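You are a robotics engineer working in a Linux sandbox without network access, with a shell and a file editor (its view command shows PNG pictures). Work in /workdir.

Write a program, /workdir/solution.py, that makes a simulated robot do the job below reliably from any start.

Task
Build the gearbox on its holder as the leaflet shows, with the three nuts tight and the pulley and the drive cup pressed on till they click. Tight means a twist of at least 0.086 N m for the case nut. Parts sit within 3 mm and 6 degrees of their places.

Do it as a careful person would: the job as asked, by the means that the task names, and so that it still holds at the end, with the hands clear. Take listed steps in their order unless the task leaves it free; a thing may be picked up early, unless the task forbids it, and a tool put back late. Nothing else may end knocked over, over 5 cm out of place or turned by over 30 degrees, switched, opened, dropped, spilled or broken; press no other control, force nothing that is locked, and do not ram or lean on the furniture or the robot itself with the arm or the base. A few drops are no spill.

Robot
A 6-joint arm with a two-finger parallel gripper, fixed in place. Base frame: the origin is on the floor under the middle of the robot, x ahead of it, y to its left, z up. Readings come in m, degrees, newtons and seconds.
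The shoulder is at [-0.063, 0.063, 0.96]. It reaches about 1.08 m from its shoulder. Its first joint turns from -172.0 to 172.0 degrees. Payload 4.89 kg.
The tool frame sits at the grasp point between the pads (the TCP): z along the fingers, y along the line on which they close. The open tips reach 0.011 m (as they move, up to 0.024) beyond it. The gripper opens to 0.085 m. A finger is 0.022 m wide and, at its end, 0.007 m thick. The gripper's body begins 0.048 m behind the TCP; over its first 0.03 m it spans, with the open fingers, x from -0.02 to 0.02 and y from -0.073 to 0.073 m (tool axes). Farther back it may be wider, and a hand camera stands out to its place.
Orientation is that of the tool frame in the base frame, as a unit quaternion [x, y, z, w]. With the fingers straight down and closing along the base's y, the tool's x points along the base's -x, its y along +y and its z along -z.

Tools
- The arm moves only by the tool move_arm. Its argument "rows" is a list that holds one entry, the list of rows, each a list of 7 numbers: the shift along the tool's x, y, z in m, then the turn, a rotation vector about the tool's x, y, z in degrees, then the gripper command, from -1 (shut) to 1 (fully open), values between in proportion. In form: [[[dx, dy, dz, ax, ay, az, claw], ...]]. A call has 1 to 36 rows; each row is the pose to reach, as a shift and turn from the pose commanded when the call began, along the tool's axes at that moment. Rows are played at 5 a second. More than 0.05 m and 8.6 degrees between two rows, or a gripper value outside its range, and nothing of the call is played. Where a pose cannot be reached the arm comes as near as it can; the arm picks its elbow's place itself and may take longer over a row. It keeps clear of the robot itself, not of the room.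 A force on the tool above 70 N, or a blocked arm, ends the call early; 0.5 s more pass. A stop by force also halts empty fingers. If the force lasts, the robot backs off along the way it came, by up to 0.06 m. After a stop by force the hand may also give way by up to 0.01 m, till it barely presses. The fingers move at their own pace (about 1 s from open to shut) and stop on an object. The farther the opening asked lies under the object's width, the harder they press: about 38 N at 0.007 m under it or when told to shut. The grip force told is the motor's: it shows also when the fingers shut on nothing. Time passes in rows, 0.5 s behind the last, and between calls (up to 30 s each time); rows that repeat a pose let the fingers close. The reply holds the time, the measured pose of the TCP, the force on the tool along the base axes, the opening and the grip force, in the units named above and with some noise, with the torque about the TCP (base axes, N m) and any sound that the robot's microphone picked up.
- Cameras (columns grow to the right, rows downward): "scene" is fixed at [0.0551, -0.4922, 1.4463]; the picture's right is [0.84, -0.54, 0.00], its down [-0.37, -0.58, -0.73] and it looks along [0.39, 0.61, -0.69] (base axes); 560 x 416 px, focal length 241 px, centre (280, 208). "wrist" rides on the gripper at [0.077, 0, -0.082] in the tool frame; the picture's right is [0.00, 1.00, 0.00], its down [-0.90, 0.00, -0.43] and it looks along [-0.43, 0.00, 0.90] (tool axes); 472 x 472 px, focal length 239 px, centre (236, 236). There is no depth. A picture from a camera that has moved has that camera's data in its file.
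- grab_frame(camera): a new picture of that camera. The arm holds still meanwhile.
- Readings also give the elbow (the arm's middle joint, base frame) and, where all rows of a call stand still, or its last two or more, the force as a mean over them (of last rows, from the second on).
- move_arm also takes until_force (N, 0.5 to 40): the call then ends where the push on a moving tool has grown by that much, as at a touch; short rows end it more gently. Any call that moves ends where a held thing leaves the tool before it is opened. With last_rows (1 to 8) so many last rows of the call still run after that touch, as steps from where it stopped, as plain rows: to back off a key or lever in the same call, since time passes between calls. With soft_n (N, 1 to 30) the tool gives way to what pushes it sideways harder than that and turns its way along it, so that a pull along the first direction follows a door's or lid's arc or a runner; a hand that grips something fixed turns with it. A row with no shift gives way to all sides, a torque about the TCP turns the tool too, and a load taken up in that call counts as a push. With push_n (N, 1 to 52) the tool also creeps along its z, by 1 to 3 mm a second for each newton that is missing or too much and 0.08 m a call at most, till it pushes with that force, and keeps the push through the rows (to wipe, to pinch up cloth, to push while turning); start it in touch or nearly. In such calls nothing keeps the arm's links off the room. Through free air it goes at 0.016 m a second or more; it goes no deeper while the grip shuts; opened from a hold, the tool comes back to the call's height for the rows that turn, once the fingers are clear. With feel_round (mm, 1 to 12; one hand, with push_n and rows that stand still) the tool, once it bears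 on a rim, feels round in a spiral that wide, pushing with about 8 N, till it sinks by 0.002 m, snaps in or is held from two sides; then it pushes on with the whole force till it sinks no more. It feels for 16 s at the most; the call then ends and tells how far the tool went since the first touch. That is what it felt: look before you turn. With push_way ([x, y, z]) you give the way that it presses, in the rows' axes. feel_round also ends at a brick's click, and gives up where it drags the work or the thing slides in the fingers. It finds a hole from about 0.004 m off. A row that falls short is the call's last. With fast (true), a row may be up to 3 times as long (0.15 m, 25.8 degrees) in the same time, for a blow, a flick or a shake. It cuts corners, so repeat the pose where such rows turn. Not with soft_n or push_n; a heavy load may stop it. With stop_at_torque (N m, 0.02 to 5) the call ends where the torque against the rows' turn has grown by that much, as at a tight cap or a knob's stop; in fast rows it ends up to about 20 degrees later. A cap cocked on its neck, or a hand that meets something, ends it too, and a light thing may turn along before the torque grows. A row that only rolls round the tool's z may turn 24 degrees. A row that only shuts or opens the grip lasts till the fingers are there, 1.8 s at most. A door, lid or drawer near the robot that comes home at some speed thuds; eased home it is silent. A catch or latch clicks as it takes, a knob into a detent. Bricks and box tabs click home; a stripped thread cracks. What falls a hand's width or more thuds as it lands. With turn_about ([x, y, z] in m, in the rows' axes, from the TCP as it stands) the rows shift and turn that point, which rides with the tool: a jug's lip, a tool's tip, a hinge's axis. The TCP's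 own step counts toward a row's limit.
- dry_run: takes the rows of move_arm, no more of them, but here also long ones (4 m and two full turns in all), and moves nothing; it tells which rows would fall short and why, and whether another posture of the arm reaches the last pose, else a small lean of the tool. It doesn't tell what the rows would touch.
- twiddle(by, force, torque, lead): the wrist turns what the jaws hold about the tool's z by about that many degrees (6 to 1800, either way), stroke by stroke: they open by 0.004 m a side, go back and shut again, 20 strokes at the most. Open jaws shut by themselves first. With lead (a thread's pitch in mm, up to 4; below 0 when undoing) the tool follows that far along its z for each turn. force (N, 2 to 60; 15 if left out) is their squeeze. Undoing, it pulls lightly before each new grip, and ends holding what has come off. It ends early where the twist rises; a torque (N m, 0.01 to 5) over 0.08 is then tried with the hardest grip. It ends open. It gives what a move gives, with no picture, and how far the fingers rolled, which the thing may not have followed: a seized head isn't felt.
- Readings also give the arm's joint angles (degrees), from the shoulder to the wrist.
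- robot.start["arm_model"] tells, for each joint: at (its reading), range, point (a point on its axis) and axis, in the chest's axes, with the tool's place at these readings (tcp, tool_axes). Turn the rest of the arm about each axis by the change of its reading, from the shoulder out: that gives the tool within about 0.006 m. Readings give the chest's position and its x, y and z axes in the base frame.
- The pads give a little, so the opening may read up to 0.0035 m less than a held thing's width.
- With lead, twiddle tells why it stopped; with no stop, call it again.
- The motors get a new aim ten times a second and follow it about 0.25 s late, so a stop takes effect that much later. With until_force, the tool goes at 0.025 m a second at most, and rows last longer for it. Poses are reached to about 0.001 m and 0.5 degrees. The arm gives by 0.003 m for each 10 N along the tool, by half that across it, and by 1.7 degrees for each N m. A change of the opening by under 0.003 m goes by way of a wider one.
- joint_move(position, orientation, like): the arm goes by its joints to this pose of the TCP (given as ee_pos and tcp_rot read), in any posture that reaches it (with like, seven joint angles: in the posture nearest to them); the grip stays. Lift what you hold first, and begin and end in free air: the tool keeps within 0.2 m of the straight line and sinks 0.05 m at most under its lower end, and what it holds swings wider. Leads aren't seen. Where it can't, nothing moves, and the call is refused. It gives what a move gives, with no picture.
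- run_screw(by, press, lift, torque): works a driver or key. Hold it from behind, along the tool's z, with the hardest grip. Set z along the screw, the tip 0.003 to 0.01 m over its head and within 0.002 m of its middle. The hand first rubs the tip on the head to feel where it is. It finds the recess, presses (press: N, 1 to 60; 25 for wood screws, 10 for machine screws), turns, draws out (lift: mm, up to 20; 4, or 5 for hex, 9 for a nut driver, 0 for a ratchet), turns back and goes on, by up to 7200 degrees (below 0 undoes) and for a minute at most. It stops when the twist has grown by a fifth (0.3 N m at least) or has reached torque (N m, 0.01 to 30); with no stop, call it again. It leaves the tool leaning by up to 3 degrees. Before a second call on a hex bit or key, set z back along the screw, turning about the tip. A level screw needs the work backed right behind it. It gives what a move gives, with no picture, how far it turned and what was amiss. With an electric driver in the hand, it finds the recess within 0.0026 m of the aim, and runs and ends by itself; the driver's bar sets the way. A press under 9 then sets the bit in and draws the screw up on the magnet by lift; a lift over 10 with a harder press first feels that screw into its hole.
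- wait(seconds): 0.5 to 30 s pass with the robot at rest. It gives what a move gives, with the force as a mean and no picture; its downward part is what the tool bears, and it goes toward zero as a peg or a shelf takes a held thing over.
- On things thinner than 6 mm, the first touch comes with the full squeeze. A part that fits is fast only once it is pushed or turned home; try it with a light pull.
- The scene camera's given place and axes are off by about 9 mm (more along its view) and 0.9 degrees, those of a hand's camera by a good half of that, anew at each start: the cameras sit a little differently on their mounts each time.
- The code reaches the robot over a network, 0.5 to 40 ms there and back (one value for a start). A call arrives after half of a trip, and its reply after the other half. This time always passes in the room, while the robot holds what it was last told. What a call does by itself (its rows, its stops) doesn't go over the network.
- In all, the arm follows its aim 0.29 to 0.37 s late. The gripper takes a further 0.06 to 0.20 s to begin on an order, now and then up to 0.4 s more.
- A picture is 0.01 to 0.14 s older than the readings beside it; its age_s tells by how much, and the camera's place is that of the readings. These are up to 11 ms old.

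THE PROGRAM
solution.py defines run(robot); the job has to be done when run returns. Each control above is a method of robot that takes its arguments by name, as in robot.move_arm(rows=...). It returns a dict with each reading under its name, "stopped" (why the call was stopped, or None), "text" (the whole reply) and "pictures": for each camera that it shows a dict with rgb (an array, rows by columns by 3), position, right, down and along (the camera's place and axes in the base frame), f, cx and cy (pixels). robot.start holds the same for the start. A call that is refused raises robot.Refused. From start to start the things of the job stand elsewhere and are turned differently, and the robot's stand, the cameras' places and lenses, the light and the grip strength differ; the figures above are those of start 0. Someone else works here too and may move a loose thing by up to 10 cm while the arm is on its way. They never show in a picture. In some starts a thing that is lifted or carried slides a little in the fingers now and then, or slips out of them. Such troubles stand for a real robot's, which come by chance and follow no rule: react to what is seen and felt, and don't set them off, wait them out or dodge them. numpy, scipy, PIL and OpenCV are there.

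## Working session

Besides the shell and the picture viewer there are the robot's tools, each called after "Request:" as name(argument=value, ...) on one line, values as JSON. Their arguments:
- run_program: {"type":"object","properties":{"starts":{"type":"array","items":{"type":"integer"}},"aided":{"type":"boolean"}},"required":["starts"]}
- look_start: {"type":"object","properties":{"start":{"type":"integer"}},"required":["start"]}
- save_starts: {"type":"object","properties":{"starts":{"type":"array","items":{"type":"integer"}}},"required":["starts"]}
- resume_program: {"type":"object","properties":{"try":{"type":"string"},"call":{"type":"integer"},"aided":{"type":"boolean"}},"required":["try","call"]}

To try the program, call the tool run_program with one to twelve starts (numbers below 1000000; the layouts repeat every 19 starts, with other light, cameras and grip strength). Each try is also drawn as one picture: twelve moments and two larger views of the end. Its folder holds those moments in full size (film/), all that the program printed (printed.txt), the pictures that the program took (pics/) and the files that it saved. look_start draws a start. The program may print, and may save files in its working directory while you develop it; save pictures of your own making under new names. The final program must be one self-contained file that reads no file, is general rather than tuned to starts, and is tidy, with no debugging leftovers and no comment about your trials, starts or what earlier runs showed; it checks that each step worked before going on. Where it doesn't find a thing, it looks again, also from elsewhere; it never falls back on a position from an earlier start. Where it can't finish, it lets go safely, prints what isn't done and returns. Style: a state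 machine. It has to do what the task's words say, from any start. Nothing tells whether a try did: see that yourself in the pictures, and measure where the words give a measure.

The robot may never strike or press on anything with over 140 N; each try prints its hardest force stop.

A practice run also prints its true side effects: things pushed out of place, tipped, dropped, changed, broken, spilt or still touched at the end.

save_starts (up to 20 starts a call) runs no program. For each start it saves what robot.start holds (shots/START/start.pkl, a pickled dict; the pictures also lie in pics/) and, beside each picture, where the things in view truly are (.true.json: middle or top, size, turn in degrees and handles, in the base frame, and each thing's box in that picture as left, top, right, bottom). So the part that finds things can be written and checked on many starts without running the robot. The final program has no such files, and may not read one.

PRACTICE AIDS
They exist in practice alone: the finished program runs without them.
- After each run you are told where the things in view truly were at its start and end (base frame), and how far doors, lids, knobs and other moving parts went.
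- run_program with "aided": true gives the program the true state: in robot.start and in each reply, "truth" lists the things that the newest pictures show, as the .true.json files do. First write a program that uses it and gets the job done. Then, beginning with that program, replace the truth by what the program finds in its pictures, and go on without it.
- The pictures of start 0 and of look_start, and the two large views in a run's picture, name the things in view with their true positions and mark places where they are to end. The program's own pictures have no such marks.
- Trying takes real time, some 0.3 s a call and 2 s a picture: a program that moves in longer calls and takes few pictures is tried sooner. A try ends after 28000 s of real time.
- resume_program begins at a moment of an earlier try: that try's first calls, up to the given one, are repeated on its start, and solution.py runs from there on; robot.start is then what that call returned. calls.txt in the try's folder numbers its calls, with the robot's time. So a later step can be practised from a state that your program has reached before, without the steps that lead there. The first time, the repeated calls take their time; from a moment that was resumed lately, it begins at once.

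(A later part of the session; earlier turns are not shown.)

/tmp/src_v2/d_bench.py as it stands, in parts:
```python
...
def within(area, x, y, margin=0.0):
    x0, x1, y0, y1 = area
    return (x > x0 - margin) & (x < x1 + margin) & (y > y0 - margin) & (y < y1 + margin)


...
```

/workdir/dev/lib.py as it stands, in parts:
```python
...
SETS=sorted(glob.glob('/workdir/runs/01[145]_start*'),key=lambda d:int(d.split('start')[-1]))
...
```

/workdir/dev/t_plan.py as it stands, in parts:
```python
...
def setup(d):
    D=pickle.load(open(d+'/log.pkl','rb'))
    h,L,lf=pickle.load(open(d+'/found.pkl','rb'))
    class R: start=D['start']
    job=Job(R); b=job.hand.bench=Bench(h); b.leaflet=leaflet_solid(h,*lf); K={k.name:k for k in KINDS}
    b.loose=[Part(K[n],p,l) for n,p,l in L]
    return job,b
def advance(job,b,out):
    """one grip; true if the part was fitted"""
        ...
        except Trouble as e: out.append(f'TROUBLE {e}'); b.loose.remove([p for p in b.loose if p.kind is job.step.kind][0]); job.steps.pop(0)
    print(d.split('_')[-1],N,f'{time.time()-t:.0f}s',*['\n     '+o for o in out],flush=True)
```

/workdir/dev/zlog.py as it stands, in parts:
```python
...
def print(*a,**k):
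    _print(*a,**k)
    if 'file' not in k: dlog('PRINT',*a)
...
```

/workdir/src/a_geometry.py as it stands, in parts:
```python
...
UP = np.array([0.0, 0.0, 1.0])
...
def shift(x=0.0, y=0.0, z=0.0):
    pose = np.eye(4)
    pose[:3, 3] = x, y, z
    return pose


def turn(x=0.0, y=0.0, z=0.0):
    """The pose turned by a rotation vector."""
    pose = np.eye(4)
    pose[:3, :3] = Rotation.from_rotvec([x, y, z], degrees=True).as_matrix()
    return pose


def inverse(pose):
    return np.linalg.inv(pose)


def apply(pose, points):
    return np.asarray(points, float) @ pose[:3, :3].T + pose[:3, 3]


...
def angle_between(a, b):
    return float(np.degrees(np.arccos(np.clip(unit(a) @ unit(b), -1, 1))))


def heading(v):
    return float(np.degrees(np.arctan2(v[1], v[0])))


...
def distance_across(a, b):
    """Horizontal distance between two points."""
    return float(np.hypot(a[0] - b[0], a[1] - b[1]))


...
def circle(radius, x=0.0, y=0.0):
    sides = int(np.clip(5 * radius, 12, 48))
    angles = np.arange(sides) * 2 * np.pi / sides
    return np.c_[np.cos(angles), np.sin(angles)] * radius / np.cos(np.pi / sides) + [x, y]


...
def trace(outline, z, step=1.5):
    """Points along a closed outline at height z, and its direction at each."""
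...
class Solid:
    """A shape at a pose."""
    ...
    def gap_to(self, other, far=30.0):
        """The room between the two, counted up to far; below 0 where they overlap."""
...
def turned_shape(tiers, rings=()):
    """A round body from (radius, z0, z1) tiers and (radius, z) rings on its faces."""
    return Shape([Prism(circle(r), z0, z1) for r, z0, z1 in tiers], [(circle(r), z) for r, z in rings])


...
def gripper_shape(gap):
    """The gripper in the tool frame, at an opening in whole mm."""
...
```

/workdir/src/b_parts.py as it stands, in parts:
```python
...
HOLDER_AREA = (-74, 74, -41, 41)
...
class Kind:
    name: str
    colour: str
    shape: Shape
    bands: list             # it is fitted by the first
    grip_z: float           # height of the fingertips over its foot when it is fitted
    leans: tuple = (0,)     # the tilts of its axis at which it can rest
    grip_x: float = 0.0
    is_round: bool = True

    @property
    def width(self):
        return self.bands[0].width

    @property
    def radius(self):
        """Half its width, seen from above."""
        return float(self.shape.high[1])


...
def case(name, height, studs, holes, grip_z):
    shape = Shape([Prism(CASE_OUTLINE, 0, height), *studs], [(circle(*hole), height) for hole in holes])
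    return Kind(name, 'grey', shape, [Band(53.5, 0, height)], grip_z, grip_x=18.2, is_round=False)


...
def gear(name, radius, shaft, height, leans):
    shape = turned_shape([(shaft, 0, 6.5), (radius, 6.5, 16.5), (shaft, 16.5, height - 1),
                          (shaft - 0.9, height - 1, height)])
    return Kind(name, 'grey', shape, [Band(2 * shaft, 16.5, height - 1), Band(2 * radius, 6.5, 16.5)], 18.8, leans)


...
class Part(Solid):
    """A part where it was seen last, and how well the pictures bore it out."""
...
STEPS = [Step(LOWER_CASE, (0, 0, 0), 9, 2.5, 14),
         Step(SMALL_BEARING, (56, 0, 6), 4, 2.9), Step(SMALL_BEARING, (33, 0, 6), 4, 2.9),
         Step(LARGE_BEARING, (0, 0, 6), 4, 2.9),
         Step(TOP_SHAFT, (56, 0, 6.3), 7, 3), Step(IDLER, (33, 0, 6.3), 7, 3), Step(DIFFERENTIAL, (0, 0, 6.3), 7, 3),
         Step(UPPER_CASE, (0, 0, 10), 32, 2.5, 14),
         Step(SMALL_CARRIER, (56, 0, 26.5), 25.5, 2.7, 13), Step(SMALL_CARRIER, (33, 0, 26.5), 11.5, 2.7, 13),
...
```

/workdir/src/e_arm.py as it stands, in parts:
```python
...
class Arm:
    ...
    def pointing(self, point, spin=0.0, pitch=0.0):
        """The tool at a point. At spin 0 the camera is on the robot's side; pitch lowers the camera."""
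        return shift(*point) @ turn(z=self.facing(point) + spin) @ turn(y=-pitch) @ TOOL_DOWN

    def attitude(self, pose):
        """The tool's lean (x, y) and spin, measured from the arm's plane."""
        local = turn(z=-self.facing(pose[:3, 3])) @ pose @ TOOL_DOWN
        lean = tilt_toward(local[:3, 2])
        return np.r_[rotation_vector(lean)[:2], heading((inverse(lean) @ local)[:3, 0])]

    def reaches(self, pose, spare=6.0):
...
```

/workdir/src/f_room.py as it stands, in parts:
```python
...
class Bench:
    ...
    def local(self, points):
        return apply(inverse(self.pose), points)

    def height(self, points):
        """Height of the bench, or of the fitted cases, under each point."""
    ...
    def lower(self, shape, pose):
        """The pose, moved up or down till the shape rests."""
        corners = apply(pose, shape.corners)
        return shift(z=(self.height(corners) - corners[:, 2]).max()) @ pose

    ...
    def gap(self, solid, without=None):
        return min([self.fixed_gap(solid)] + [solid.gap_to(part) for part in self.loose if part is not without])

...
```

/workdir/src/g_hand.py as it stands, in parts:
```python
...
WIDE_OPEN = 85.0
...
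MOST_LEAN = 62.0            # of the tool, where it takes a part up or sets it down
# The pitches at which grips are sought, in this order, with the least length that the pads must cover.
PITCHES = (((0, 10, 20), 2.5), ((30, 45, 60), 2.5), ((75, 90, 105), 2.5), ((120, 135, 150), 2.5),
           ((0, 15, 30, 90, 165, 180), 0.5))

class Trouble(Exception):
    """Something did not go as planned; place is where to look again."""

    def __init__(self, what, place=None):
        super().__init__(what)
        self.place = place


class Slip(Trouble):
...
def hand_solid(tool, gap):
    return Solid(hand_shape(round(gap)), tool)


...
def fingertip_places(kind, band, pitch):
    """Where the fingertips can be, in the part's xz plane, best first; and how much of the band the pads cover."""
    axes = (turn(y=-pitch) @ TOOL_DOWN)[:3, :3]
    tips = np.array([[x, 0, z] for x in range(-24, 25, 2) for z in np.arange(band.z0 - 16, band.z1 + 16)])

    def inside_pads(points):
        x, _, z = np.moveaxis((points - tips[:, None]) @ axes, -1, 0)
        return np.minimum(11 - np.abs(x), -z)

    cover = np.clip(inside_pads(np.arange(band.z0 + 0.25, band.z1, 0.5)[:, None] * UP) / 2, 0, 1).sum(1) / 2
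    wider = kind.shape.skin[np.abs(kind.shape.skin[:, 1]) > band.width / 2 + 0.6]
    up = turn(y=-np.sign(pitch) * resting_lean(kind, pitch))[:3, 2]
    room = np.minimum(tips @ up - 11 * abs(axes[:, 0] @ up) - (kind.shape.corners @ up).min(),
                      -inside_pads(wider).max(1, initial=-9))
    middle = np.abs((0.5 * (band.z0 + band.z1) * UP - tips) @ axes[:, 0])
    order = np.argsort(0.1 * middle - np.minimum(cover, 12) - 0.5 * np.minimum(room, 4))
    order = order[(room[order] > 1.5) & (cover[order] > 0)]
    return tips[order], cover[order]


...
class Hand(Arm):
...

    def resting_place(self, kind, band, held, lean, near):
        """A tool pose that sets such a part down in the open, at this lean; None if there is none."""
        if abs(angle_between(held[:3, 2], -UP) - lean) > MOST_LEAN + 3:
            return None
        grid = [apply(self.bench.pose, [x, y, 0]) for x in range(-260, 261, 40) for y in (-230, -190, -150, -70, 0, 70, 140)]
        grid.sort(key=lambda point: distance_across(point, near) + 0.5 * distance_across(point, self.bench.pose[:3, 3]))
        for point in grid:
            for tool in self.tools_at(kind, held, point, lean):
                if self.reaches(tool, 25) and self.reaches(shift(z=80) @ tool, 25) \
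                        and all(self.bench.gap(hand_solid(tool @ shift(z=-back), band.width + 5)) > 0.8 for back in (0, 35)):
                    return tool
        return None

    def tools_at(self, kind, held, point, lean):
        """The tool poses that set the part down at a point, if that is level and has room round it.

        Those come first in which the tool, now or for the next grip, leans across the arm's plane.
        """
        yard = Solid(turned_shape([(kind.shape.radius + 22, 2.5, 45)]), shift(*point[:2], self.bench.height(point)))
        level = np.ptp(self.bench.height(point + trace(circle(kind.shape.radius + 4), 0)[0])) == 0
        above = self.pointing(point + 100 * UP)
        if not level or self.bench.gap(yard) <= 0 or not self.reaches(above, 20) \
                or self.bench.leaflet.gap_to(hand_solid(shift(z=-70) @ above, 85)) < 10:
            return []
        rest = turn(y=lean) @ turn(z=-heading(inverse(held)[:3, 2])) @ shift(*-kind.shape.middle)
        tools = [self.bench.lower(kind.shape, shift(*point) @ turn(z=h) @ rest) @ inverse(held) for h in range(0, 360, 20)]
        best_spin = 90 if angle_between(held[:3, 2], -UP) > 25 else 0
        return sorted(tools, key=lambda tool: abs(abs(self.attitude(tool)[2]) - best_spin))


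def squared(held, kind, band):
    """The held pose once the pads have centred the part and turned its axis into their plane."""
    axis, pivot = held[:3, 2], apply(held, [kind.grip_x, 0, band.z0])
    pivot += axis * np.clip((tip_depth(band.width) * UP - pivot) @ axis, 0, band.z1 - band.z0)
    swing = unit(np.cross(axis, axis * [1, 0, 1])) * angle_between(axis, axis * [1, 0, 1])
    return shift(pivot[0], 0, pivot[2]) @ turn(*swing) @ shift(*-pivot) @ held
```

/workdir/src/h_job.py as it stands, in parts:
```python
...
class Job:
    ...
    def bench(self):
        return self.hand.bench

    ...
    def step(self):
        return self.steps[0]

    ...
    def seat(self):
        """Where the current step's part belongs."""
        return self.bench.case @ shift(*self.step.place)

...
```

```bash
cd /workdir; sed -i 's/return np.minimum(11 - np.abs(x), -z)/return np.minimum(0.6 * (11 - np.abs(x)), -z)/' src/g_hand.py
cat > dev/t_tumble.py <<'E'
import sys
args=sys.argv[1:]; __name__='x'
exec(open('/workdir/dev/t_plan.py').read())
rng=np.random.default_rng(int(args[0])); t0=time.time()
cases=[(i,l) for i,s in enumerate(STEPS) if i in(1,3,4,5,6,8,10,11,14,15) for l in s.kind.leans[1:]]
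for rep in range(int(args[1])):
  for i,lean in cases:
    d=SETS[rng.integers(19)]; job,b=setup(d)
    for s in STEPS[:i]:
        b.loose.remove([p for p in b.loose if p.kind is s.kind][0]); b.fitted.append(Part(s.kind,job.seat)); job.steps.pop(0)
    k=job.step.kind; p=[p for p in b.loose if p.kind is k][0]; b.loose.remove(p)
    while True:
        at=p.middle+rng.random()*(job.seat[:3,3]-p.middle)+np.r_[rng.normal(0,15,2),0]
        pose=b.lower(k.shape,shift(*at)@turn(z=rng.random()*360)@turn(y=lean)@shift(*-k.shape.middle)); q=Part(k,pose,9)
        if np.ptp(b.height(apply(pose,k.shape.corners)))==0 and all(q.gap_to(o)>1 for o in b.loose+b.fitted+[b.leaflet]): break
    b.loose.append(q); out=[]; t=time.time(); ok=False
    try:
        for n in range(8):
            if advance(job,b,out): ok=True; break
    except Trouble as e: out.append(f'TROUBLE {e} {b.local(q.middle).round()}')
    print('OK ' if ok else 'BAD',d.split('_')[-1],k.name,lean,f'{time.time()-t:.0f}s',' | '.join(o.replace('aside '+k.name,'') if not ok or len(out)>2 else ' '.join(w for w in o.split() if w[0] in 'wpc' and w[1] in '-0123456789') for o in out)[:600],flush=True)
E
(python dev/t_tumble.py 1 2 > /tmp/p1.txt 2>&1 &  python dev/t_tumble.py 2 2 > /tmp/p2.txt 2>&1; wait); cat /tmp/p1.txt /tmp/p2.txt
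```

```text
BAD start8 small bearing 90 1s TROUBLE there is no way to grip the small bearing [-40. -52.   0.]
BAD start9 large bearing 90 1s TROUBLE there is no way to grip the large bearing [-85. 136.   4.]
OK  start8 top shaft 50 1s w7.0 p0 c0.0
OK  start14 top shaft 95 1s w7.0 p-60 c8.8
OK  start10 idler gear 37 1s w7.0 p0 c0.0
OK  start11 idler gear 90 17s w38.8 p0 c4.0 | w26.4 p60 c9.7
OK  start8 idler gear 122 3s w26.4 p105 c10.0 | w26.4 p45 c9.4
OK  start3 differential gear 29 1s w10 p0 c0.0
OK  start11 differential gear 90 4s w10 p105 c13.8 | w38.8 p-45 c9.9
OK  start2 differential gear 115 2s w38.8 p-105 c10.0 | w10 p45 c13.1
BAD start16 small carrier 90 4s  [57. 34. 10.] lean 90 w20.4 p-90 tips [-4.   8.5] c6.5 -> [100.  70.   2.] lean 90 |  [100.  70.   2.] lean 90 w20.4 p-90 tips [-4.   8.5] c6.5 -> [100.  70.   2.] lean 90 |  [100.  70.   2.] lean 90 w20.4 p-90 tips [-4.   8.5] c6.5 -> [100.  70.   2.] lean 90 |  [100.  70.   2.] lean 90 w20.4 p-90 tips [-4.   8.5] c6.5 -> [100.  70.   2.] lean 90 |  [100.  70.   2.] lean 90 w20.4 p-90 tips [-4.   8.5] c6.5 -> [100.  70.   2.] lean 90 |  [100.  70.   2.] lean 90 w20.4 p-90 tips [-4.   8.5] c6.5 -> [100.  70.   2.] lean 90 |  [100.  70.   2.] lean 90 w20.4 p-90 tips [-4.   8.5] c6.5 -> [100.  
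BAD start16 small carrier 180 18s  [89. 28. -2.] lean 180 w20.4 p180 tips [-8.  10.5] c3.7 -> [100.  70.  -2.] lean 180 |  [100.  70.  -2.] lean 180 w20.4 p-180 tips [0.  9.5] c3.0 -> [100.  70.  -2.] lean 180 |  [100.  70.  -2.] lean 180 w20.4 p-180 tips [0.  9.5] c3.0 -> [100.  70.  -2.] lean 180 |  [100.  70.  -2.] lean 180 w20.4 p-180 tips [0.  9.5] c3.0 -> [100.  70.  -2.] lean 180 |  [100.  70.  -2.] lean 180 w20.4 p-180 tips [0.  9.5] c3.0 -> [100.  70.  -2.] lean 180 |  [100.  70.  -2.] lean 180 w20.4 p-180 tips [0.  9.5] c3.0 -> [100.  70.  -2.] lean 180 |  [100.  70.  -2.] lean 180 w20.4 p-180 tips [0.  9.5] c3.0 -> 
OK  start12 large carrier 90 1s w28.4 p-45 c5.1
BAD start4 large carrier 180 19s  [40. 57. -2.] lean 180 w28.4 p-180 tips [0.  9.5] c3.0 -> [100.  70.  -2.] lean 180 |  [100.  70.  -2.] lean 180 w28.4 p-180 tips [0.  9.5] c3.0 -> [100.  70.  -2.] lean 180 |  [100.  70.  -2.] lean 180 w28.4 p-180 tips [0.  9.5] c3.0 -> [100.  70.  -2.] lean 180 |  [100.  70.  -2.] lean 180 w28.4 p-180 tips [0.  9.5] c3.0 -> [100.  70.  -2.] lean 180 |  [100.  70.  -2.] lean 180 w28.4 p-180 tips [0.  9.5] c3.0 -> [100.  70.  -2.] lean 180 |  [100.  70.  -2.] lean 180 w28.4 p-180 tips [0.  9.5] c3.0 -> [100.  70.  -2.] lean 180 |  [100.  70.  -2.] lean 180 w28.4 p-180 tips [0.  9.5] c3.0 -> [
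OK  start3 case nut 90 2s w15.6 p-90 c9.0 | w15.6 p30 c3.5
BAD start14 case nut 180 22s  [-63.  -4.   8.] lean 180 w15.6 p-180 tips [ 0 13] c6.0 -> [-100.  -70.   -0.] lean 180 |  [-100.  -70.   -0.] lean 180 w15.6 p-180 tips [ 0 13] c6.0 -> [-100.  -70.   -0.] lean 180 |  [-100.  -70.   -0.] lean 180 w15.6 p-180 tips [ 0 13] c6.0 -> [-100.  -70.   -0.] lean 180 |  [-100.  -70.   -0.] lean 180 w15.6 p-180 tips [ 0 13] c6.0 -> [-100.  -70.   -0.] lean 180 |  [-100.  -70.   -0.] lean 180 w15.6 p-180 tips [ 0 13] c6.0 -> [-100.  -70.   -0.] lean 180 |  [-100.  -70.   -0.] lean 180 w15.6 p-180 tips [ 0 13] c6.0 -> [-100.  -70.   -0.] lean 180 |  [-100.  -70.   -0.] lean 180 w15.6 p-1
OK  start8 drive cup 90 2s w17.5 p-60 c8.7
OK  start4 drive cup 180 21s w17.5 p-135 c7.8 | w17.5 p60 c2.5
OK  start1 belt pulley 90 10s w24 p60 c5.9
BAD start6 small bearing 90 4s  [-64. -27.   8.] lean 90 w16 p90 tips [2. 3.] c6.5 -> [20.  0. 18.] lean 90 |  [20.  0. 18.] lean 90 w16 p90 tips [2. 3.] c6.5 -> [20.  0. 18.] lean 90 |  [20.  0. 18.] lean 90 w16 p90 tips [2. 3.] c6.5 -> [20.  0. 18.] lean 90 |  [20.  0. 18.] lean 90 w16 p90 tips [2. 3.] c6.5 -> [20.  0. 18.] lean 90 |  [20.  0. 18.] lean 90 w16 p90 tips [2. 3.] c6.5 -> [20.  0. 18.] lean 90 |  [20.  0. 18.] lean 90 w16 p90 tips [2. 3.] c6.5 -> [20.  0. 18.] lean 90 |  [20.  0. 18.] lean 90 w16 p90 tips [2. 3.] c6.5 -> [20.  0. 18.] lean 90 |  [20.  0. 18.] lean 90 w16 p90 tips [2. 3.] c6.5 -> [20.  0. 18.]
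BAD start3 large bearing 90 3s  [ 86. -75.   4.] lean 90 w24 p-90 tips [-4.  3.] c6.5 -> [100. -70.   4.] lean 90 |  [100. -70.   4.] lean 90 w24 p-90 tips [-4.  3.] c6.5 -> [100. -70.   4.] lean 90 |  [100. -70.   4.] lean 90 w24 p-90 tips [-4.  3.] c6.5 -> [100. -70.   4.] lean 90 |  [100. -70.   4.] lean 90 w24 p-90 tips [-4.  3.] c6.5 -> [100. -70.   4.] lean 90 |  [100. -70.   4.] lean 90 w24 p-90 tips [-4.  3.] c6.5 -> [100. -70.   4.] lean 90 |  [100. -70.   4.] lean 90 w24 p-90 tips [-4.  3.] c6.5 -> [100. -70.   4.] lean 90 |  [100. -70.   4.] lean 90 w24 p-90 tips [-4.  3.] c6.5 -> [100. -70.   4.] lean 90 |  [100
OK  start12 top shaft 50 3s w7.0 p20 c12.4
OK  start17 top shaft 95 1s w7.0 p-45 c7.8
OK  start2 idler gear 37 1s w7.0 p0 c0.0
OK  start2 idler gear 90 2s w26.4 p-45 c9.4
OK  start6 idler gear 122 3s w26.4 p105 c6.6 | w26.4 p45 c9.4
OK  start1 differential gear 29 1s w10 p0 c0.0
OK  start17 differential gear 90 8s w38.8 p-60 c9.7
OK  start17 differential gear 115 3s w38.8 p105 c10.0 | w10 p45 c13.1
OK  start11 small carrier 90 3s w20.4 p30 c1.4
BAD start2 small carrier 180 15s  [96. -0. -2.] lean 180 w20.4 p-180 tips [0.  9.5] c3.0 -> [140.   0.  -2.] lean 180 |  [140.   0.  -2.] lean 180 w20.4 p-180 tips [0.  9.5] c3.0 -> [140.   0.  -2.] lean 180 |  [140.   0.  -2.] lean 180 w20.4 p-180 tips [0.  9.5] c3.0 -> [140.   0.  -2.] lean 180 |  [140.   0.  -2.] lean 180 w20.4 p-180 tips [0.  9.5] c3.0 -> [140.   0.  -2.] lean 180 |  [140.   0.  -2.] lean 180 w20.4 p-180 tips [0.  9.5] c3.0 -> [140.   0.  -2.] lean 180 |  [140.   0.  -2.] lean 180 w20.4 p-180 tips [0.  9.5] c3.0 -> [140.   0.  -2.] lean 180 |  [140.   0.  -2.] lean 180 w20.4 p-180 tips [0.  9.5] c3.0 -> [
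OK  start7 large carrier 90 5s w28.4 p60 c6.2
BAD start4 large carrier 180 18s  [19. 91. -2.] lean 180 w28.4 p-180 tips [0.  9.5] c3.0 -> [ 20. 140.  -2.] lean 180 |  [ 20. 140.  -2.] lean 180 w28.4 p-180 tips [0.  9.5] c3.0 -> [ 20. 140.  -2.] lean 180 |  [ 20. 140.  -2.] lean 180 w28.4 p-180 tips [0.  9.5] c3.0 -> [ 20. 140.  -2.] lean 180 |  [ 20. 140.  -2.] lean 180 w28.4 p-180 tips [0.  9.5] c3.0 -> [ 20. 140.  -2.] lean 180 |  [ 20. 140.  -2.] lean 180 w28.4 p-180 tips [0.  9.5] c3.0 -> [ 20. 140.  -2.] lean 180 |  [ 20. 140.  -2.] lean 180 w28.4 p-180 tips [0.  9.5] c3.0 -> [ 20. 140.  -2.] lean 180 |  [ 20. 140.  -2.] lean 180 w28.4 p-180 tips [0.  9.5] c3.0 -> [
BAD start2 case nut 90 4s  [133.  22.  -0.] lean 90 w15.6 p-90 tips [-2 10] c9.0 -> [140.   0.  -0.] lean 90 |  [140.   0.  -0.] lean 90 w15.6 p-90 tips [-2 10] c9.0 -> [140.   0.  -0.] lean 90 |  [140.   0.  -0.] lean 90 w15.6 p-90 tips [-2 10] c9.0 -> [140.   0.  -0.] lean 90 |  [140.   0.  -0.] lean 90 w15.6 p-90 tips [-2 10] c9.0 -> [140.   0.  -0.] lean 90 |  [140.   0.  -0.] lean 90 w15.6 p-90 tips [-2 10] c9.0 -> [140.   0.  -0.] lean 90 |  [140.   0.  -0.] lean 90 w15.6 p-90 tips [-2 10] c9.0 -> [140.   0.  -0.] lean 90 |  [140.   0.  -0.] lean 90 w15.6 p-90 tips [-2 10] c9.0 -> [140.   0.  -0.] lean 90 |  [140
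BAD start6 case nut 180 18s  [-145.  -23.   -0.] lean 180 w15.6 p-180 tips [ 0 13] c6.0 -> [-140.    0.   -0.] lean 180 |  [-140.    0.   -0.] lean 180 w15.6 p-180 tips [ 0 13] c6.0 -> [-140.    0.   -0.] lean 180 |  [-140.    0.   -0.] lean 180 w15.6 p-180 tips [ 0 13] c6.0 -> [-140.    0.   -0.] lean 180 |  [-140.    0.   -0.] lean 180 w15.6 p-180 tips [ 0 13] c6.0 -> [-140.    0.   -0.] lean 180 |  [-140.    0.   -0.] lean 180 w15.6 p-180 tips [ 0 13] c6.0 -> [-140.    0.   -0.] lean 180 |  [-140.    0.   -0.] lean 180 w15.6 p-180 tips [ 0 13] c6.0 -> [-140.    0.   -0.] lean 180 |  [-140.    0.   -0.] lean 180 w15.6 
OK  start18 drive cup 90 8s w17.5 p60 c8.7
OK  start12 drive cup 180 9s w17.5 p135 c7.8 | w17.5 p45 c7.8
OK  start1 belt pulley 90 11s w24 p60 c5.9
BAD start15 small bearing 90 2s  [ -62. -157.   -2.] lean 90 w16 p-90 tips [-2.  3.] c6.5 -> [ -60. -150.   -2.] lean 90 |  [ -60. -150.   -2.] lean 90 w16 p90 tips [2. 3.] c6.5 -> [ -60. -150.   -2.] lean 90 |  [ -60. -150.   -2.] lean 90 w16 p90 tips [2. 3.] c6.5 -> [ -60. -150.   -2.] lean 90 |  [ -60. -150.   -2.] lean 90 w16 p90 tips [2. 3.] c6.5 -> [ -60. -150.   -2.] lean 90 |  [ -60. -150.   -2.] lean 90 w16 p90 tips [2. 3.] c6.5 -> [ -60. -150.   -2.] lean 90 |  [ -60. -150.   -2.] lean 90 w16 p90 tips [2. 3.] c6.5 -> [ -60. -150.   -2.] lean 90 |  [ -60. -150.   -2.] lean 90 w16 p90 tips [2. 3.] c6.5 -> [ -60. -150
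BAD start4 large bearing 90 3s  [-92. -34.   4.] lean 90 w24 p-90 tips [-4.  3.] c6.5 -> [-100.  -70.    4.] lean 90 |  [-100.  -70.    4.] lean 90 w24 p90 tips [8. 3.] c6.5 -> [-100.  -70.    4.] lean 90 |  [-100.  -70.    4.] lean 90 w24 p90 tips [8. 3.] c6.5 -> [-100.  -70.    4.] lean 90 |  [-100.  -70.    4.] lean 90 w24 p90 tips [8. 3.] c6.5 -> [-100.  -70.    4.] lean 90 |  [-100.  -70.    4.] lean 90 w24 p90 tips [8. 3.] c6.5 -> [-100.  -70.    4.] lean 90 |  [-100.  -70.    4.] lean 90 w24 p90 tips [8. 3.] c6.5 -> [-100.  -70.    4.] lean 90 |  [-100.  -70.    4.] lean 90 w24 p90 tips [8. 3.] c6.5 -> [-100.  -70.  
OK  start3 top shaft 50 1s w7.0 p0 c0.0
OK  start12 top shaft 95 1s w7.0 p45 c7.8
OK  start11 idler gear 37 14s w38.8 p0 c4.0 | w7.0 p20 c9.3
OK  start12 idler gear 90 2s w26.4 p45 c9.4
OK  start8 idler gear 122 2s w26.4 p-105 c10.0 | w26.4 p45 c9.4
OK  start9 differential gear 29 1s w10 p0 c0.0
OK  start18 differential gear 90 4s w10 p60 c11.9
OK  start3 differential gear 115 10s w38.8 p105 c10.0 | w10 p45 c13.1
BAD start9 small carrier 90 0s TROUBLE there is no way to grip the small carrier [92. -3.  2.]
BAD start17 small carrier 180 10s  [247. -29.  -2.] lean 180 w20.4 p-180 tips [0.  9.5] c3.0 -> [260.   0.  -2.] lean 180 |  [260.   0.  -2.] lean 180 w20.4 p-180 tips [0.  9.5] c3.0 -> [260.   0.  -2.] lean 180 |  [260.   0.  -2.] lean 180 w20.4 p-180 tips [0.  9.5] c3.0 -> [260.   0.  -2.] lean 180 |  [260.   0.  -2.] lean 180 w20.4 p-180 tips [0.  9.5] c3.0 -> [260.   0.  -2.] lean 180 |  [260.   0.  -2.] lean 180 w20.4 p-180 tips [0.  9.5] c3.0 -> [260.   0.  -2.] lean 180 |  [260.   0.  -2.] lean 180 w20.4 p-180 tips [0.  9.5] c3.0 -> [260.   0.  -2.] lean 180 |  [260.   0.  -2.] lean 180 w20.4 p-180 tips [0.  9.5] c3.0 -
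OK  start14 large carrier 90 1s w28.4 p-45 c5.1
BAD start9 large carrier 180 14s  [ -13. -145.   -4.] lean 180 w28.4 p-180 tips [0.  9.5] c3.0 -> [ -20. -150.   -4.] lean 180 |  [ -20. -150.   -4.] lean 180 w28.4 p-180 tips [0.  9.5] c3.0 -> [ -20. -150.   -4.] lean 180 |  [ -20. -150.   -4.] lean 180 w28.4 p-180 tips [0.  9.5] c3.0 -> [ -20. -150.   -4.] lean 180 |  [ -20. -150.   -4.] lean 180 w28.4 p-180 tips [0.  9.5] c3.0 -> [ -20. -150.   -4.] lean 180 |  [ -20. -150.   -4.] lean 180 w28.4 p-180 tips [0.  9.5] c3.0 -> [ -20. -150.   -4.] lean 180 |  [ -20. -150.   -4.] lean 180 w28.4 p-180 tips [0.  9.5] c3.0 -> [ -20. -150.   -4.] lean 180 |  [ -20. -150.   -4.] lea
BAD start2 case nut 90 4s  [100.  17.  -0.] lean 90 w15.6 p90 tips [ 2 11] c9.0 -> [140.   0.  -0.] lean 90 |  [140.   0.  -0.] lean 90 w15.6 p-90 tips [-2 10] c9.0 -> [140.   0.  -0.] lean 90 |  [140.   0.  -0.] lean 90 w15.6 p-90 tips [-2 10] c9.0 -> [140.   0.  -0.] lean 90 |  [140.   0.  -0.] lean 90 w15.6 p-90 tips [-2 10] c9.0 -> [140.   0.  -0.] lean 90 |  [140.   0.  -0.] lean 90 w15.6 p-90 tips [-2 10] c9.0 -> [140.   0.  -0.] lean 90 |  [140.   0.  -0.] lean 90 w15.6 p-90 tips [-2 10] c9.0 -> [140.   0.  -0.] lean 90 |  [140.   0.  -0.] lean 90 w15.6 p-90 tips [-2 10] c9.0 -> [140.   0.  -0.] lean 90 |  [140.
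BAD start4 case nut 180 10s  [266. -31.  -0.] lean 180 w15.6 p-180 tips [ 0 13] c6.0 -> [260.   0.  -0.] lean 180 |  [260.   0.  -0.] lean 180 w15.6 p-180 tips [ 0 13] c6.0 -> [260.   0.  -0.] lean 180 |  [260.   0.  -0.] lean 180 w15.6 p-180 tips [ 0 13] c6.0 -> [260.   0.  -0.] lean 180 |  [260.   0.  -0.] lean 180 w15.6 p-180 tips [ 0 13] c6.0 -> [260.   0.  -0.] lean 180 |  [260.   0.  -0.] lean 180 w15.6 p-180 tips [ 0 13] c6.0 -> [260.   0.  -0.] lean 180 |  [260.   0.  -0.] lean 180 w15.6 p-180 tips [ 0 13] c6.0 -> [260.   0.  -0.] lean 180 |  [260.   0.  -0.] lean 180 w15.6 p-180 tips [ 0 13] c6.0 -> [260.   0.  
OK  start9 drive cup 90 16s w17.5 p105 c13.8 | w17.5 p-60 c8.7
OK  start3 drive cup 180 14s w17.5 p-135 c7.8 | w17.5 p-60 c2.5
OK  start0 belt pulley 90 1s w24 p-45 c3.6
BAD start18 small bearing 90 3s aside idler gear [34.  6. 16.] lean 0 w7.0 p0 tips [ 0.  18.8] c0.0 -> [100. -70.   8.] lean 0 |  [-134.  -34.    0.] lean 90 w16 p-90 tips [-2.  3.] c6.5 -> [-140.    0.    0.] lean 90 |  [-140.    0.    0.] lean 90 w16 p90 tips [2. 3.] c6.5 -> [-140.    0.    0.] lean 90 |  [-140.    0.    0.] lean 90 w16 p90 tips [2. 3.] c6.5 -> [-140.    0.    0.] lean 90 |  [-140.    0.    0.] lean 90 w16 p90 tips [2. 3.] c6.5 -> [-140.    0.    0.] lean 90 |  [-140.    0.    0.] lean 90 w16 p90 tips [2. 3.] c6.5 -> [-140.    0.    0.] lean 90 |  [-140.    0.    0.] lean 90 w16 p90 tips [2. 3.] c6.5 -> [-
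BAD start15 large bearing 90 4s  [-197.  -73.    4.] lean 90 w24 p90 tips [8. 3.] c6.5 -> [-220.  -70.    4.] lean 90 |  [-220.  -70.    4.] lean 90 w24 p90 tips [8. 3.] c6.5 -> [-220.  -70.    4.] lean 90 |  [-220.  -70.    4.] lean 90 w24 p90 tips [8. 3.] c6.5 -> [-220.  -70.    4.] lean 90 |  [-220.  -70.    4.] lean 90 w24 p90 tips [8. 3.] c6.5 -> [-220.  -70.    4.] lean 90 |  [-220.  -70.    4.] lean 90 w24 p90 tips [8. 3.] c6.5 -> [-220.  -70.    4.] lean 90 |  [-220.  -70.    4.] lean 90 w24 p90 tips [8. 3.] c6.5 -> [-220.  -70.    4.] lean 90 |  [-220.  -70.    4.] lean 90 w24 p90 tips [8. 3.] c6.5 -> [-220.  -70.  
OK  start2 top shaft 50 4s w7.0 p-20 c12.4
OK  start2 top shaft 95 2s w18.8 p-60 c6.5
OK  start14 idler gear 37 1s w7.0 p0 c0.0
OK  start12 idler gear 90 1s w26.4 p-60 c9.7
OK  start11 idler gear 122 17s aside differential gear [ 44. -10.  23.] lean 0 w38.8 p0 tips [ 0.  11.5] c4.0 -> [  60. -150.   12.] lean 0 |  [-89.  51.   4.] lean 122 w26.4 p105 tips [ 4.  12.5] c10.0 -> [-140.    0.    5.] lean 90 |  [-140.    0.    5.] lean 90 w26.4 p45 tips [4.  9.5] c9.4 -> [-140.    0.    8.] lean 0
OK  start6 differential gear 29 1s w10 p0 c0.0
OK  start4 differential gear 90 4s w10 p60 c11.9
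OK  start10 differential gear 115 4s w38.8 p-105 c10.0 | w10 p45 c13.1
BAD start10 small carrier 90 4s  [  -3. -100.    2.] lean 90 w20.4 p90 tips [6.  8.5] c6.5 -> [ -20. -150.    0.] lean 90 |  [ -20. -150.    0.] lean 90 w20.4 p-90 tips [-4.   8.5] c6.5 -> [ -20. -150.    0.] lean 90 |  [ -20. -150.    0.] lean 90 w20.4 p-90 tips [-4.   8.5] c6.5 -> [ -20. -150.    0.] lean 90 |  [ -20. -150.    0.] lean 90 w20.4 p-90 tips [-4.   8.5] c6.5 -> [ -20. -150.    0.] lean 90 |  [ -20. -150.    0.] lean 90 w20.4 p-90 tips [-4.   8.5] c6.5 -> [ -20. -150.    0.] lean 90 |  [ -20. -150.    0.] lean 90 w20.4 p-90 tips [-4.   8.5] c6.5 -> [ -20. -150.    0.] lean 90 |  [ -20. -150.    0.] lean 90 w20.
BAD start15 small carrier 180 17s  [-58.  23.   6.] lean 180 w20.4 p-180 tips [0.  9.5] c3.0 -> [-140.    0.   -2.] lean 180 |  [-140.    0.   -2.] lean 180 w20.4 p-180 tips [0.  9.5] c3.0 -> [-140.    0.   -2.] lean 180 |  [-140.    0.   -2.] lean 180 w20.4 p-180 tips [0.  9.5] c3.0 -> [-140.    0.   -2.] lean 180 |  [-140.    0.   -2.] lean 180 w20.4 p-180 tips [0.  9.5] c3.0 -> [-140.    0.   -2.] lean 180 |  [-140.    0.   -2.] lean 180 w20.4 p-180 tips [0.  9.5] c3.0 -> [-140.    0.   -2.] lean 180 |  [-140.    0.   -2.] lean 180 w20.4 p-180 tips [0.  9.5] c3.0 -> [-140.    0.   -2.] lean 180 |  [-140.    0.   -2.] lean 1
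OK  start5 large carrier 90 1s w28.4 p45 c3.1
BAD start12 large carrier 180 10s  [241.  60.  -2.] lean 180 w28.4 p-180 tips [0.  9.5] c3.0 -> [220.  70.  -2.] lean 180 |  [220.  70.  -2.] lean 180 w28.4 p-180 tips [0.  9.5] c3.0 -> [220.  70.  -2.] lean 180 |  [220.  70.  -2.] lean 180 w28.4 p-180 tips [0.  9.5] c3.0 -> [220.  70.  -2.] lean 180 |  [220.  70.  -2.] lean 180 w28.4 p-180 tips [0.  9.5] c3.0 -> [220.  70.  -2.] lean 180 |  [220.  70.  -2.] lean 180 w28.4 p-180 tips [0.  9.5] c3.0 -> [220.  70.  -2.] lean 180 |  [220.  70.  -2.] lean 180 w28.4 p-180 tips [0.  9.5] c3.0 -> [220.  70.  -2.] lean 180 |  [220.  70.  -2.] lean 180 w28.4 p-180 tips [0.  9.5] c3.0 -
OK  start5 case nut 90 6s w15.6 p0 c0.0 | w15.6 p30 c1.5
BAD start8 case nut 180 21s  [ 59. -52.  -0.] lean 180 w15.6 p180 tips [ 4 13] c6.0 -> [100. -70.  -0.] lean 180 |  [100. -70.  -0.] lean 180 w15.6 p-180 tips [ 0 13] c6.0 -> [100. -70.  -0.] lean 180 |  [100. -70.  -0.] lean 180 w15.6 p-180 tips [ 0 13] c6.0 -> [100. -70.  -0.] lean 180 |  [100. -70.  -0.] lean 180 w15.6 p-180 tips [ 0 13] c6.0 -> [100. -70.  -0.] lean 180 |  [100. -70.  -0.] lean 180 w15.6 p-180 tips [ 0 13] c6.0 -> [100. -70.  -0.] lean 180 |  [100. -70.  -0.] lean 180 w15.6 p-180 tips [ 0 13] c6.0 -> [100. -70.  -0.] lean 180 |  [100. -70.  -0.] lean 180 w15.6 p-180 tips [ 0 13] c6.0 -> [100. -70.  -
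OK  start16 drive cup 90 1s w17.5 p-45 c7.8
OK  start0 drive cup 180 6s w17.5 p135 c7.8 | w17.5 p45 c7.8
OK  start1 belt pulley 90 1s w24 p-45 c3.6
```

```bash
cd /workdir; python - <<'E'
def sub(path, old, new, count=1):
    s=open(path).read()
    assert old in s, (path, old[:60])
    open(path,'w').write(s.replace(old,new,count))
def between(path,a,b,new):
    s=open(path).read(); i=s.index(a); j=s.index(b,i)
    open(path,'w').write(s[:i]+new+s[j:])
p='src/b_parts.py'
sub(p,"    grip_x: float = 0.0\n","    fall: float = 6.0       # how far it may sink from the fingers when it is set down\n    grip_x: float = 0.0\n")
sub(p,"grip_z, grip_x=18.2","grip_z, fall=0, grip_x=18.2")
sub(p,"18.8, leans)","18.8, leans, 0)")
p='src/g_hand.py'
sub(p,"for x in range(-24, 25, 2)","for x in range(-22, 23)")
between(p,"    room = np.minimum(tips @ up","    return tips[order]",'''    room = -inside_pads(wider).max(1, initial=-4)
    height = tips @ up - 11 * abs(axes[:, 0] @ up) - (kind.shape.corners @ up).min()
    off_middle = np.abs((0.5 * (band.z0 + band.z1) * UP - tips) @ axes[:, 0])
    order = np.argsort(0.1 * off_middle - np.minimum(cover, 12) - 0.5 * room - 0.35 * np.minimum(height, 4))
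    order = order[((room > 1.5) & (height > 1.5 - kind.fall) & (cover > 0))[order]]
''')
between(p,"PITCHES = ","\n\n\nclass Trouble",'''PITCHES = (((0, 10, 20), 2.0), ((30, 45, 60), 2.0), ((75, 90, 105), 2.0), ((120, 135, 150), 2.0),
           ((0, 15, 30, 45, 90, 120, 135, 180), 0.5))''')
sub(p,"for y in (-230, -190, -150, -70, 0, 70, 140)]","for y in (-230, -190, -150, -75, 0, 75, 140)\n                if not within(HOLDER_AREA, x, y, 30)]")
sub(p,"self.tools_at(kind, held, point, lean)","self.tools_at(kind, band, held, point, lean)")
sub(p,"def tools_at(self, kind, held, point, lean)","def tools_at(self, kind, band, held, point, lean)")
sub(p,'''        tools = [self.bench.lower(kind.shape, shift(*point) @ turn(z=h) @ rest) @ inverse(held) for h in range(0, 360, 20)]
''','''        tools = []
        for angle in range(0, 360, 20):
            tool = self.bench.lower(kind.shape, shift(*point) @ turn(z=angle) @ rest) @ inverse(held)
            fall = max(0, 1 + (self.bench.lower(gripper_shape(round(band.width)), tool) - tool)[2, 3])
            tools += [shift(z=fall) @ tool] * int(fall < kind.fall + 2)
''')
E
sed -i "s/\[:600\]/[:260]/; s/range(8)/range(6)/" dev/t_tumble.py
(python dev/t_tumble.py 1 2 > /tmp/p1.txt 2>&1 &  python dev/t_tumble.py 2 2 > /tmp/p2.txt 2>&1; wait); cat /tmp/p1.txt /tmp/p2.txt | sort -k3,5 | grep -v "gear\|shaft" ; grep -h "gear\|shaft" /tmp/p1.txt /tmp/p2.txt | grep BAD
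```

```text
OK  start0 belt pulley 90 1s w24 p-45 c9.6
OK  start1 belt pulley 90 10s w24 p60 c12.3
OK  start1 belt pulley 90 1s w24 p-45 c9.6
OK  start1 belt pulley 90 1s w24 p45 c9.6
OK  start14 case nut 180 3s w15.6 p120 c2.9 | w15.6 p45 c8.9
OK  start4 case nut 180 2s w15.6 p120 c5.3 | w15.6 p45 c8.9
OK  start6 case nut 180 4s w15.6 p120 c5.3 | w15.6 p45 c8.9
OK  start8 case nut 180 13s w15.6 p-135 c2.6 | w15.6 p60 c8.8
OK  start2 case nut 90 1s w15.6 p-60 c8.4
OK  start2 case nut 90 1s w15.6 p90 c9.0 | w15.6 p-60 c8.4
OK  start3 case nut 90 3s w15.6 p90 c9.0 | w15.6 p-45 c7.1
OK  start5 case nut 90 8s w15.6 p0 c0.0 | w15.6 p30 c2.5
OK  start0 drive cup 180 6s w17.5 p135 c13.1 | w17.5 p45 c11.5
OK  start12 drive cup 180 9s w17.5 p135 c13.1 | w17.5 p45 c11.5
OK  start3 drive cup 180 16s w17.5 p-135 c13.1 | w17.5 p-60 c5.9
OK  start4 drive cup 180 18s w17.5 p-135 c13.1 | w17.5 p60 c5.9
OK  start16 drive cup 90 1s w17.5 p-45 c9.8
OK  start18 drive cup 90 8s w17.5 p60 c11.1
OK  start8 drive cup 90 2s w17.5 p-60 c11.1
OK  start9 drive cup 90 5s w17.5 p105 c13.8 | w17.5 p45 c9.8
BAD start9 large bearing 90 2s TROUBLE there is no way to grip the large bearing [-85. 136.   4.]
OK  start15 large bearing 90 8s w24 p45 c3.1
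OK  start3 large bearing 90 1s w24 p-60 c6.3
OK  start4 large bearing 90 6s w24 p60 c6.3
OK  start12 large carrier 180 3s w28.4 p135 c2.6 | w28.4 p45 c6.4
OK  start4 large carrier 180 3s w28.4 p135 c2.6 | w28.4 p45 c6.4
OK  start4 large carrier 180 5s w28.4 p135 c2.6 | w28.4 p45 c6.4
OK  start9 large carrier 180 3s w28.4 p135 c2.6 | w28.4 p45 c6.4
OK  start12 large carrier 90 1s w28.4 p-45 c6.4
OK  start14 large carrier 90 1s w28.4 p-45 c6.4
OK  start5 large carrier 90 1s w28.4 p45 c6.4
OK  start7 large carrier 90 5s w28.4 p60 c6.5
BAD start15 small bearing 90 2s  [ -62. -157.   -2.] lean 90 w16 p-90 tips [-4.  3.] c6.5 -> [ -60. -150.   -2.] lean 90 |  [ -60. -150.   -2.] lean 90 w16 p90 tips [2. 3.] c6.5 -> [ -60. -150.   -2.] lean 90 |  [ -60. -150.   -2.] lean 90 w16 p90 tips [2. 3.] c6.5 -> [ -60. -150.   -2.] lea
BAD start6 small bearing 90 3s  [-64. -27.   8.] lean 90 w16 p90 tips [2. 3.] c6.5 -> [ 20. -75.   0.] lean 90 |  [ 20. -75.   0.] lean 90 w16 p90 tips [2. 3.] c6.5 -> [ 20. -75.   0.] lean 90 |  [ 20. -75.   0.] lean 90 w16 p90 tips [2. 3.] c6.5 -> [ 20. -75.   0.] lean 90 |  [ 20. -75.   
BAD start8 small bearing 90 3s  [-40. -52.   0.] lean 90 w16 p-75 tips [-1.  4.] c2.5 -> [-20. -75.   0.] lean 90 |  [-20. -75.   0.] lean 90 w16 p90 tips [2. 3.] c6.5 -> [-20. -75.   0.] lean 90 |  [-20. -75.   0.] lean 90 w16 p90 tips [2. 3.] c6.5 -> [-20. -75.   0.] lean 90 |  [-20. -75.
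BAD start15 small carrier 180 11s  [-58.  23.   6.] lean 180 w20.4 p120 tips [6.  0.5] c2.3 -> [-20.  75.   5.] lean 90 |  [-20.  75.   5.] lean 90 w20.4 p90 tips [4.  8.5] c6.5 -> [-20.  75.   2.] lean 90 |  [-20.  75.   2.] lean 90 w20.4 p-90 tips [-3.   8.5] c6.5 -> [-20.  75.   2.] lean 90
OK  start16 small carrier 180 3s w20.4 p120 c2.3 | w20.4 p-60 c3.4
OK  start17 small carrier 180 2s w20.4 p120 c2.3 | w20.4 p45 c6.4
OK  start2 small carrier 180 5s  [96. -0. -2.] lean 180 w20.4 p-180 tips [ 0.  10.5] c4.0 -> [140.   0.  -2.] lean 180 |  [140.   0.  -2.] lean 180 w20.4 p120 tips [6.  0.5] c2.3 -> [140.   0.   5.] lean 90 |  [140.   0.   5.] lean 90 w20.4 p90 tips [4.  8.5] c6.5 -> [140.   0.   2.] lean 90
BAD start16 small carrier 90 10s  [57. 34. 10.] lean 90 w20.4 p-90 tips [-3.   8.5] c6.5 -> [60. 75.  2.] lean 90 |  [60. 75.  2.] lean 90 w20.4 p-90 tips [-3.   8.5] c6.5 -> [60. 75.  2.] lean 90 |  [60. 75.  2.] lean 90 w20.4 p-90 tips [-3.   8.5] c6.5 -> [60. 75.  2.] lean 90 |  [60. 75.  
OK  start10 small carrier 90 13s w20.4 p-60 c6.4
OK  start11 small carrier 90 2s w20.4 p30 c3.8
OK  start9 small carrier 90 1s w20.4 p120 c0.8 | w20.4 p45 c6.4
BAD start18 small bearing 90 3s aside idler gear [34.  6. 16.] lean 0 w7.0 p0 tips [ 0.  18.8] c0.0 -> [100. -75.   8.] lean 0 |  [-134.  -34.    0.] lean 90 w16 p-90 tips [-4.  3.] c6.5 -> [-140.    0.    0.] lean 90 |  [-140.    0.    0.] lean 90 w16 p90 tips [2. 3.] c6.5 -> [-140.    0.  
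```

```bash
cd /workdir; python - <<'E'
def sub(path, old, new, count=1):
    s=open(path).read()
    assert old in s, (path, old[:60])
    open(path,'w').write(s.replace(old,new,count))
def between(path,a,b,new):
    s=open(path).read(); i=s.index(a); j=s.index(b,i)
    open(path,'w').write(s[:i]+new+s[j:])
p='src/g_hand.py'
between(p,"    def resting_place(","def squared(",'''    def resting_place(self, kind, band, held, lean, near):
        """A tool pose that sets such a part down in the open, at this lean; None if there is none."""
        if abs(angle_between(held[:3, 2], -UP) - lean) > MOST_LEAN + 3:
            return None
        grid = [apply(self.bench.pose, [x, y, 0]) for x in range(-260, 261, 40)
                for y in (-230, -190, -150, -75, 0, 75, 140) if not within(HOLDER_AREA, x, y, 100 if lean else 30)]
        grid.sort(key=lambda point: distance_across(point, near) + 0.5 * distance_across(point, self.bench.pose[:3, 3]))
        for point in (point for point in grid if self.is_open(point, kind.shape.radius, 100 if lean else 20)):
            for tool in self.setting_down(kind, band, held, point, lean):
                hands = (hand_solid(tool @ shift(z=-back), band.width + 5) for back in (0, 35))
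                if self.reaches(tool, 25) and self.reaches(shift(z=80) @ tool, 25) \\
                        and all(self.bench.gap(hand) > 0.8 for hand in hands):
                    return tool
        return None

    def is_open(self, point, radius, spare):
        """Whether a part of this radius has level ground and room at a point, and the arm some reach to spare."""
        yard = Solid(turned_shape([(radius + 22, 2.5, 45)]), shift(*point[:2], self.bench.height(point)))
        above = self.pointing(point + 100 * UP)
        return (np.ptp(self.bench.height(point + trace(circle(radius + 4), 0)[0])) == 0
                and self.reaches(above, spare) and self.bench.gap(yard) > 0
                and self.bench.leaflet.gap_to(hand_solid(shift(z=-70) @ above, WIDE_OPEN)) > 10)

    def setting_down(self, kind, band, held, point, lean):
        """The tool poses that set the part down at a point; first those that lean across the arm's plane."""
        rest = turn(y=lean) @ turn(z=-heading(inverse(held)[:3, 2])) @ shift(*-kind.shape.middle)
        tools = []
        for angle in range(0, 360, 20):
            tool = self.bench.lower(kind.shape, shift(*point) @ turn(z=angle) @ rest) @ inverse(held)
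            fall = max(0, 1 + (self.bench.lower(gripper_shape(round(band.width)), tool) - tool)[2, 3])
            tools += [shift(z=fall) @ tool] * int(fall < kind.fall + 2)
        best_spin = 90 if angle_between(held[:3, 2], -UP) > 25 else 0
        return sorted(tools, key=lambda tool: abs(abs(self.attitude(tool)[2]) - best_spin))


''')
sub(p,"((30, 45, 60), 2.0)","((30, 45, 60), 1.2)")
E
(python dev/t_tumble.py 1 2 > /tmp/p1.txt 2>&1 &  python dev/t_tumble.py 2 2 > /tmp/p2.txt 2>&1; wait); cat /tmp/p1.txt /tmp/p2.txt | sort -k3,5 | grep "BAD\|small\|Error\|line" | cut -c1-250
```

```text
BAD start9 large bearing 90 2s TROUBLE there is no way to grip the large bearing [-85. 136.   4.]
OK  start15 small bearing 90 1s w16 p-90 c6.5 | w16 p30 c1.6
OK  start18 small bearing 90 1s aside idler gear [34.  6. 16.] lean 0 w7.0 p0 tips [ 0.  18.8] c0.0 -> [100. -75.   8.] lean 0 |  [-134.  -34.    0.] lean 90 w16 p-90 tips [-4.  3.] c6.5 -> [-180.    0.    0.] lean 90 |  [-180.    0.    0.] lean 90 w
OK  start6 small bearing 90 1s w16 p90 c6.5 | w16 p30 c1.6
OK  start8 small bearing 90 1s  [-40. -52.   0.] lean 90 w16 p-75 tips [-1.  4.] c2.5 -> [ -20. -150.   -2.] lean 90 |  [ -20. -150.   -2.] lean 90 w16 p-90 tips [-4.  3.] c6.5 -> [ -20. -150.   -2.] lean 90 |  [ -20. -150.   -2.] lean 90 w16 p30 tip
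OK  start15 small carrier 180 3s w20.4 p120 c2.3 | w20.4 p45 c6.4
OK  start16 small carrier 180 2s w20.4 p120 c2.3 | w20.4 p45 c6.4
OK  start17 small carrier 180 2s w20.4 p120 c2.3 | w20.4 p45 c6.4
OK  start2 small carrier 180 5s  [96. -0. -2.] lean 180 w20.4 p-180 tips [ 0.  10.5] c4.0 -> [ 100. -150.   -4.] lean 180 |  [ 100. -150.   -4.] lean 180 w20.4 p120 tips [6.  0.5] c2.3 -> [ 100. -150.    3.] lean 90 |  [ 100. -150.    3.] lean 90 w20
OK  start10 small carrier 90 12s w20.4 p-60 c6.4
OK  start11 small carrier 90 1s w20.4 p30 c3.8
OK  start16 small carrier 90 2s w20.4 p-90 c6.5 | w20.4 p-45 c6.4
OK  start9 small carrier 90 1s w20.4 p120 c0.8 | w20.4 p45 c6.4
```

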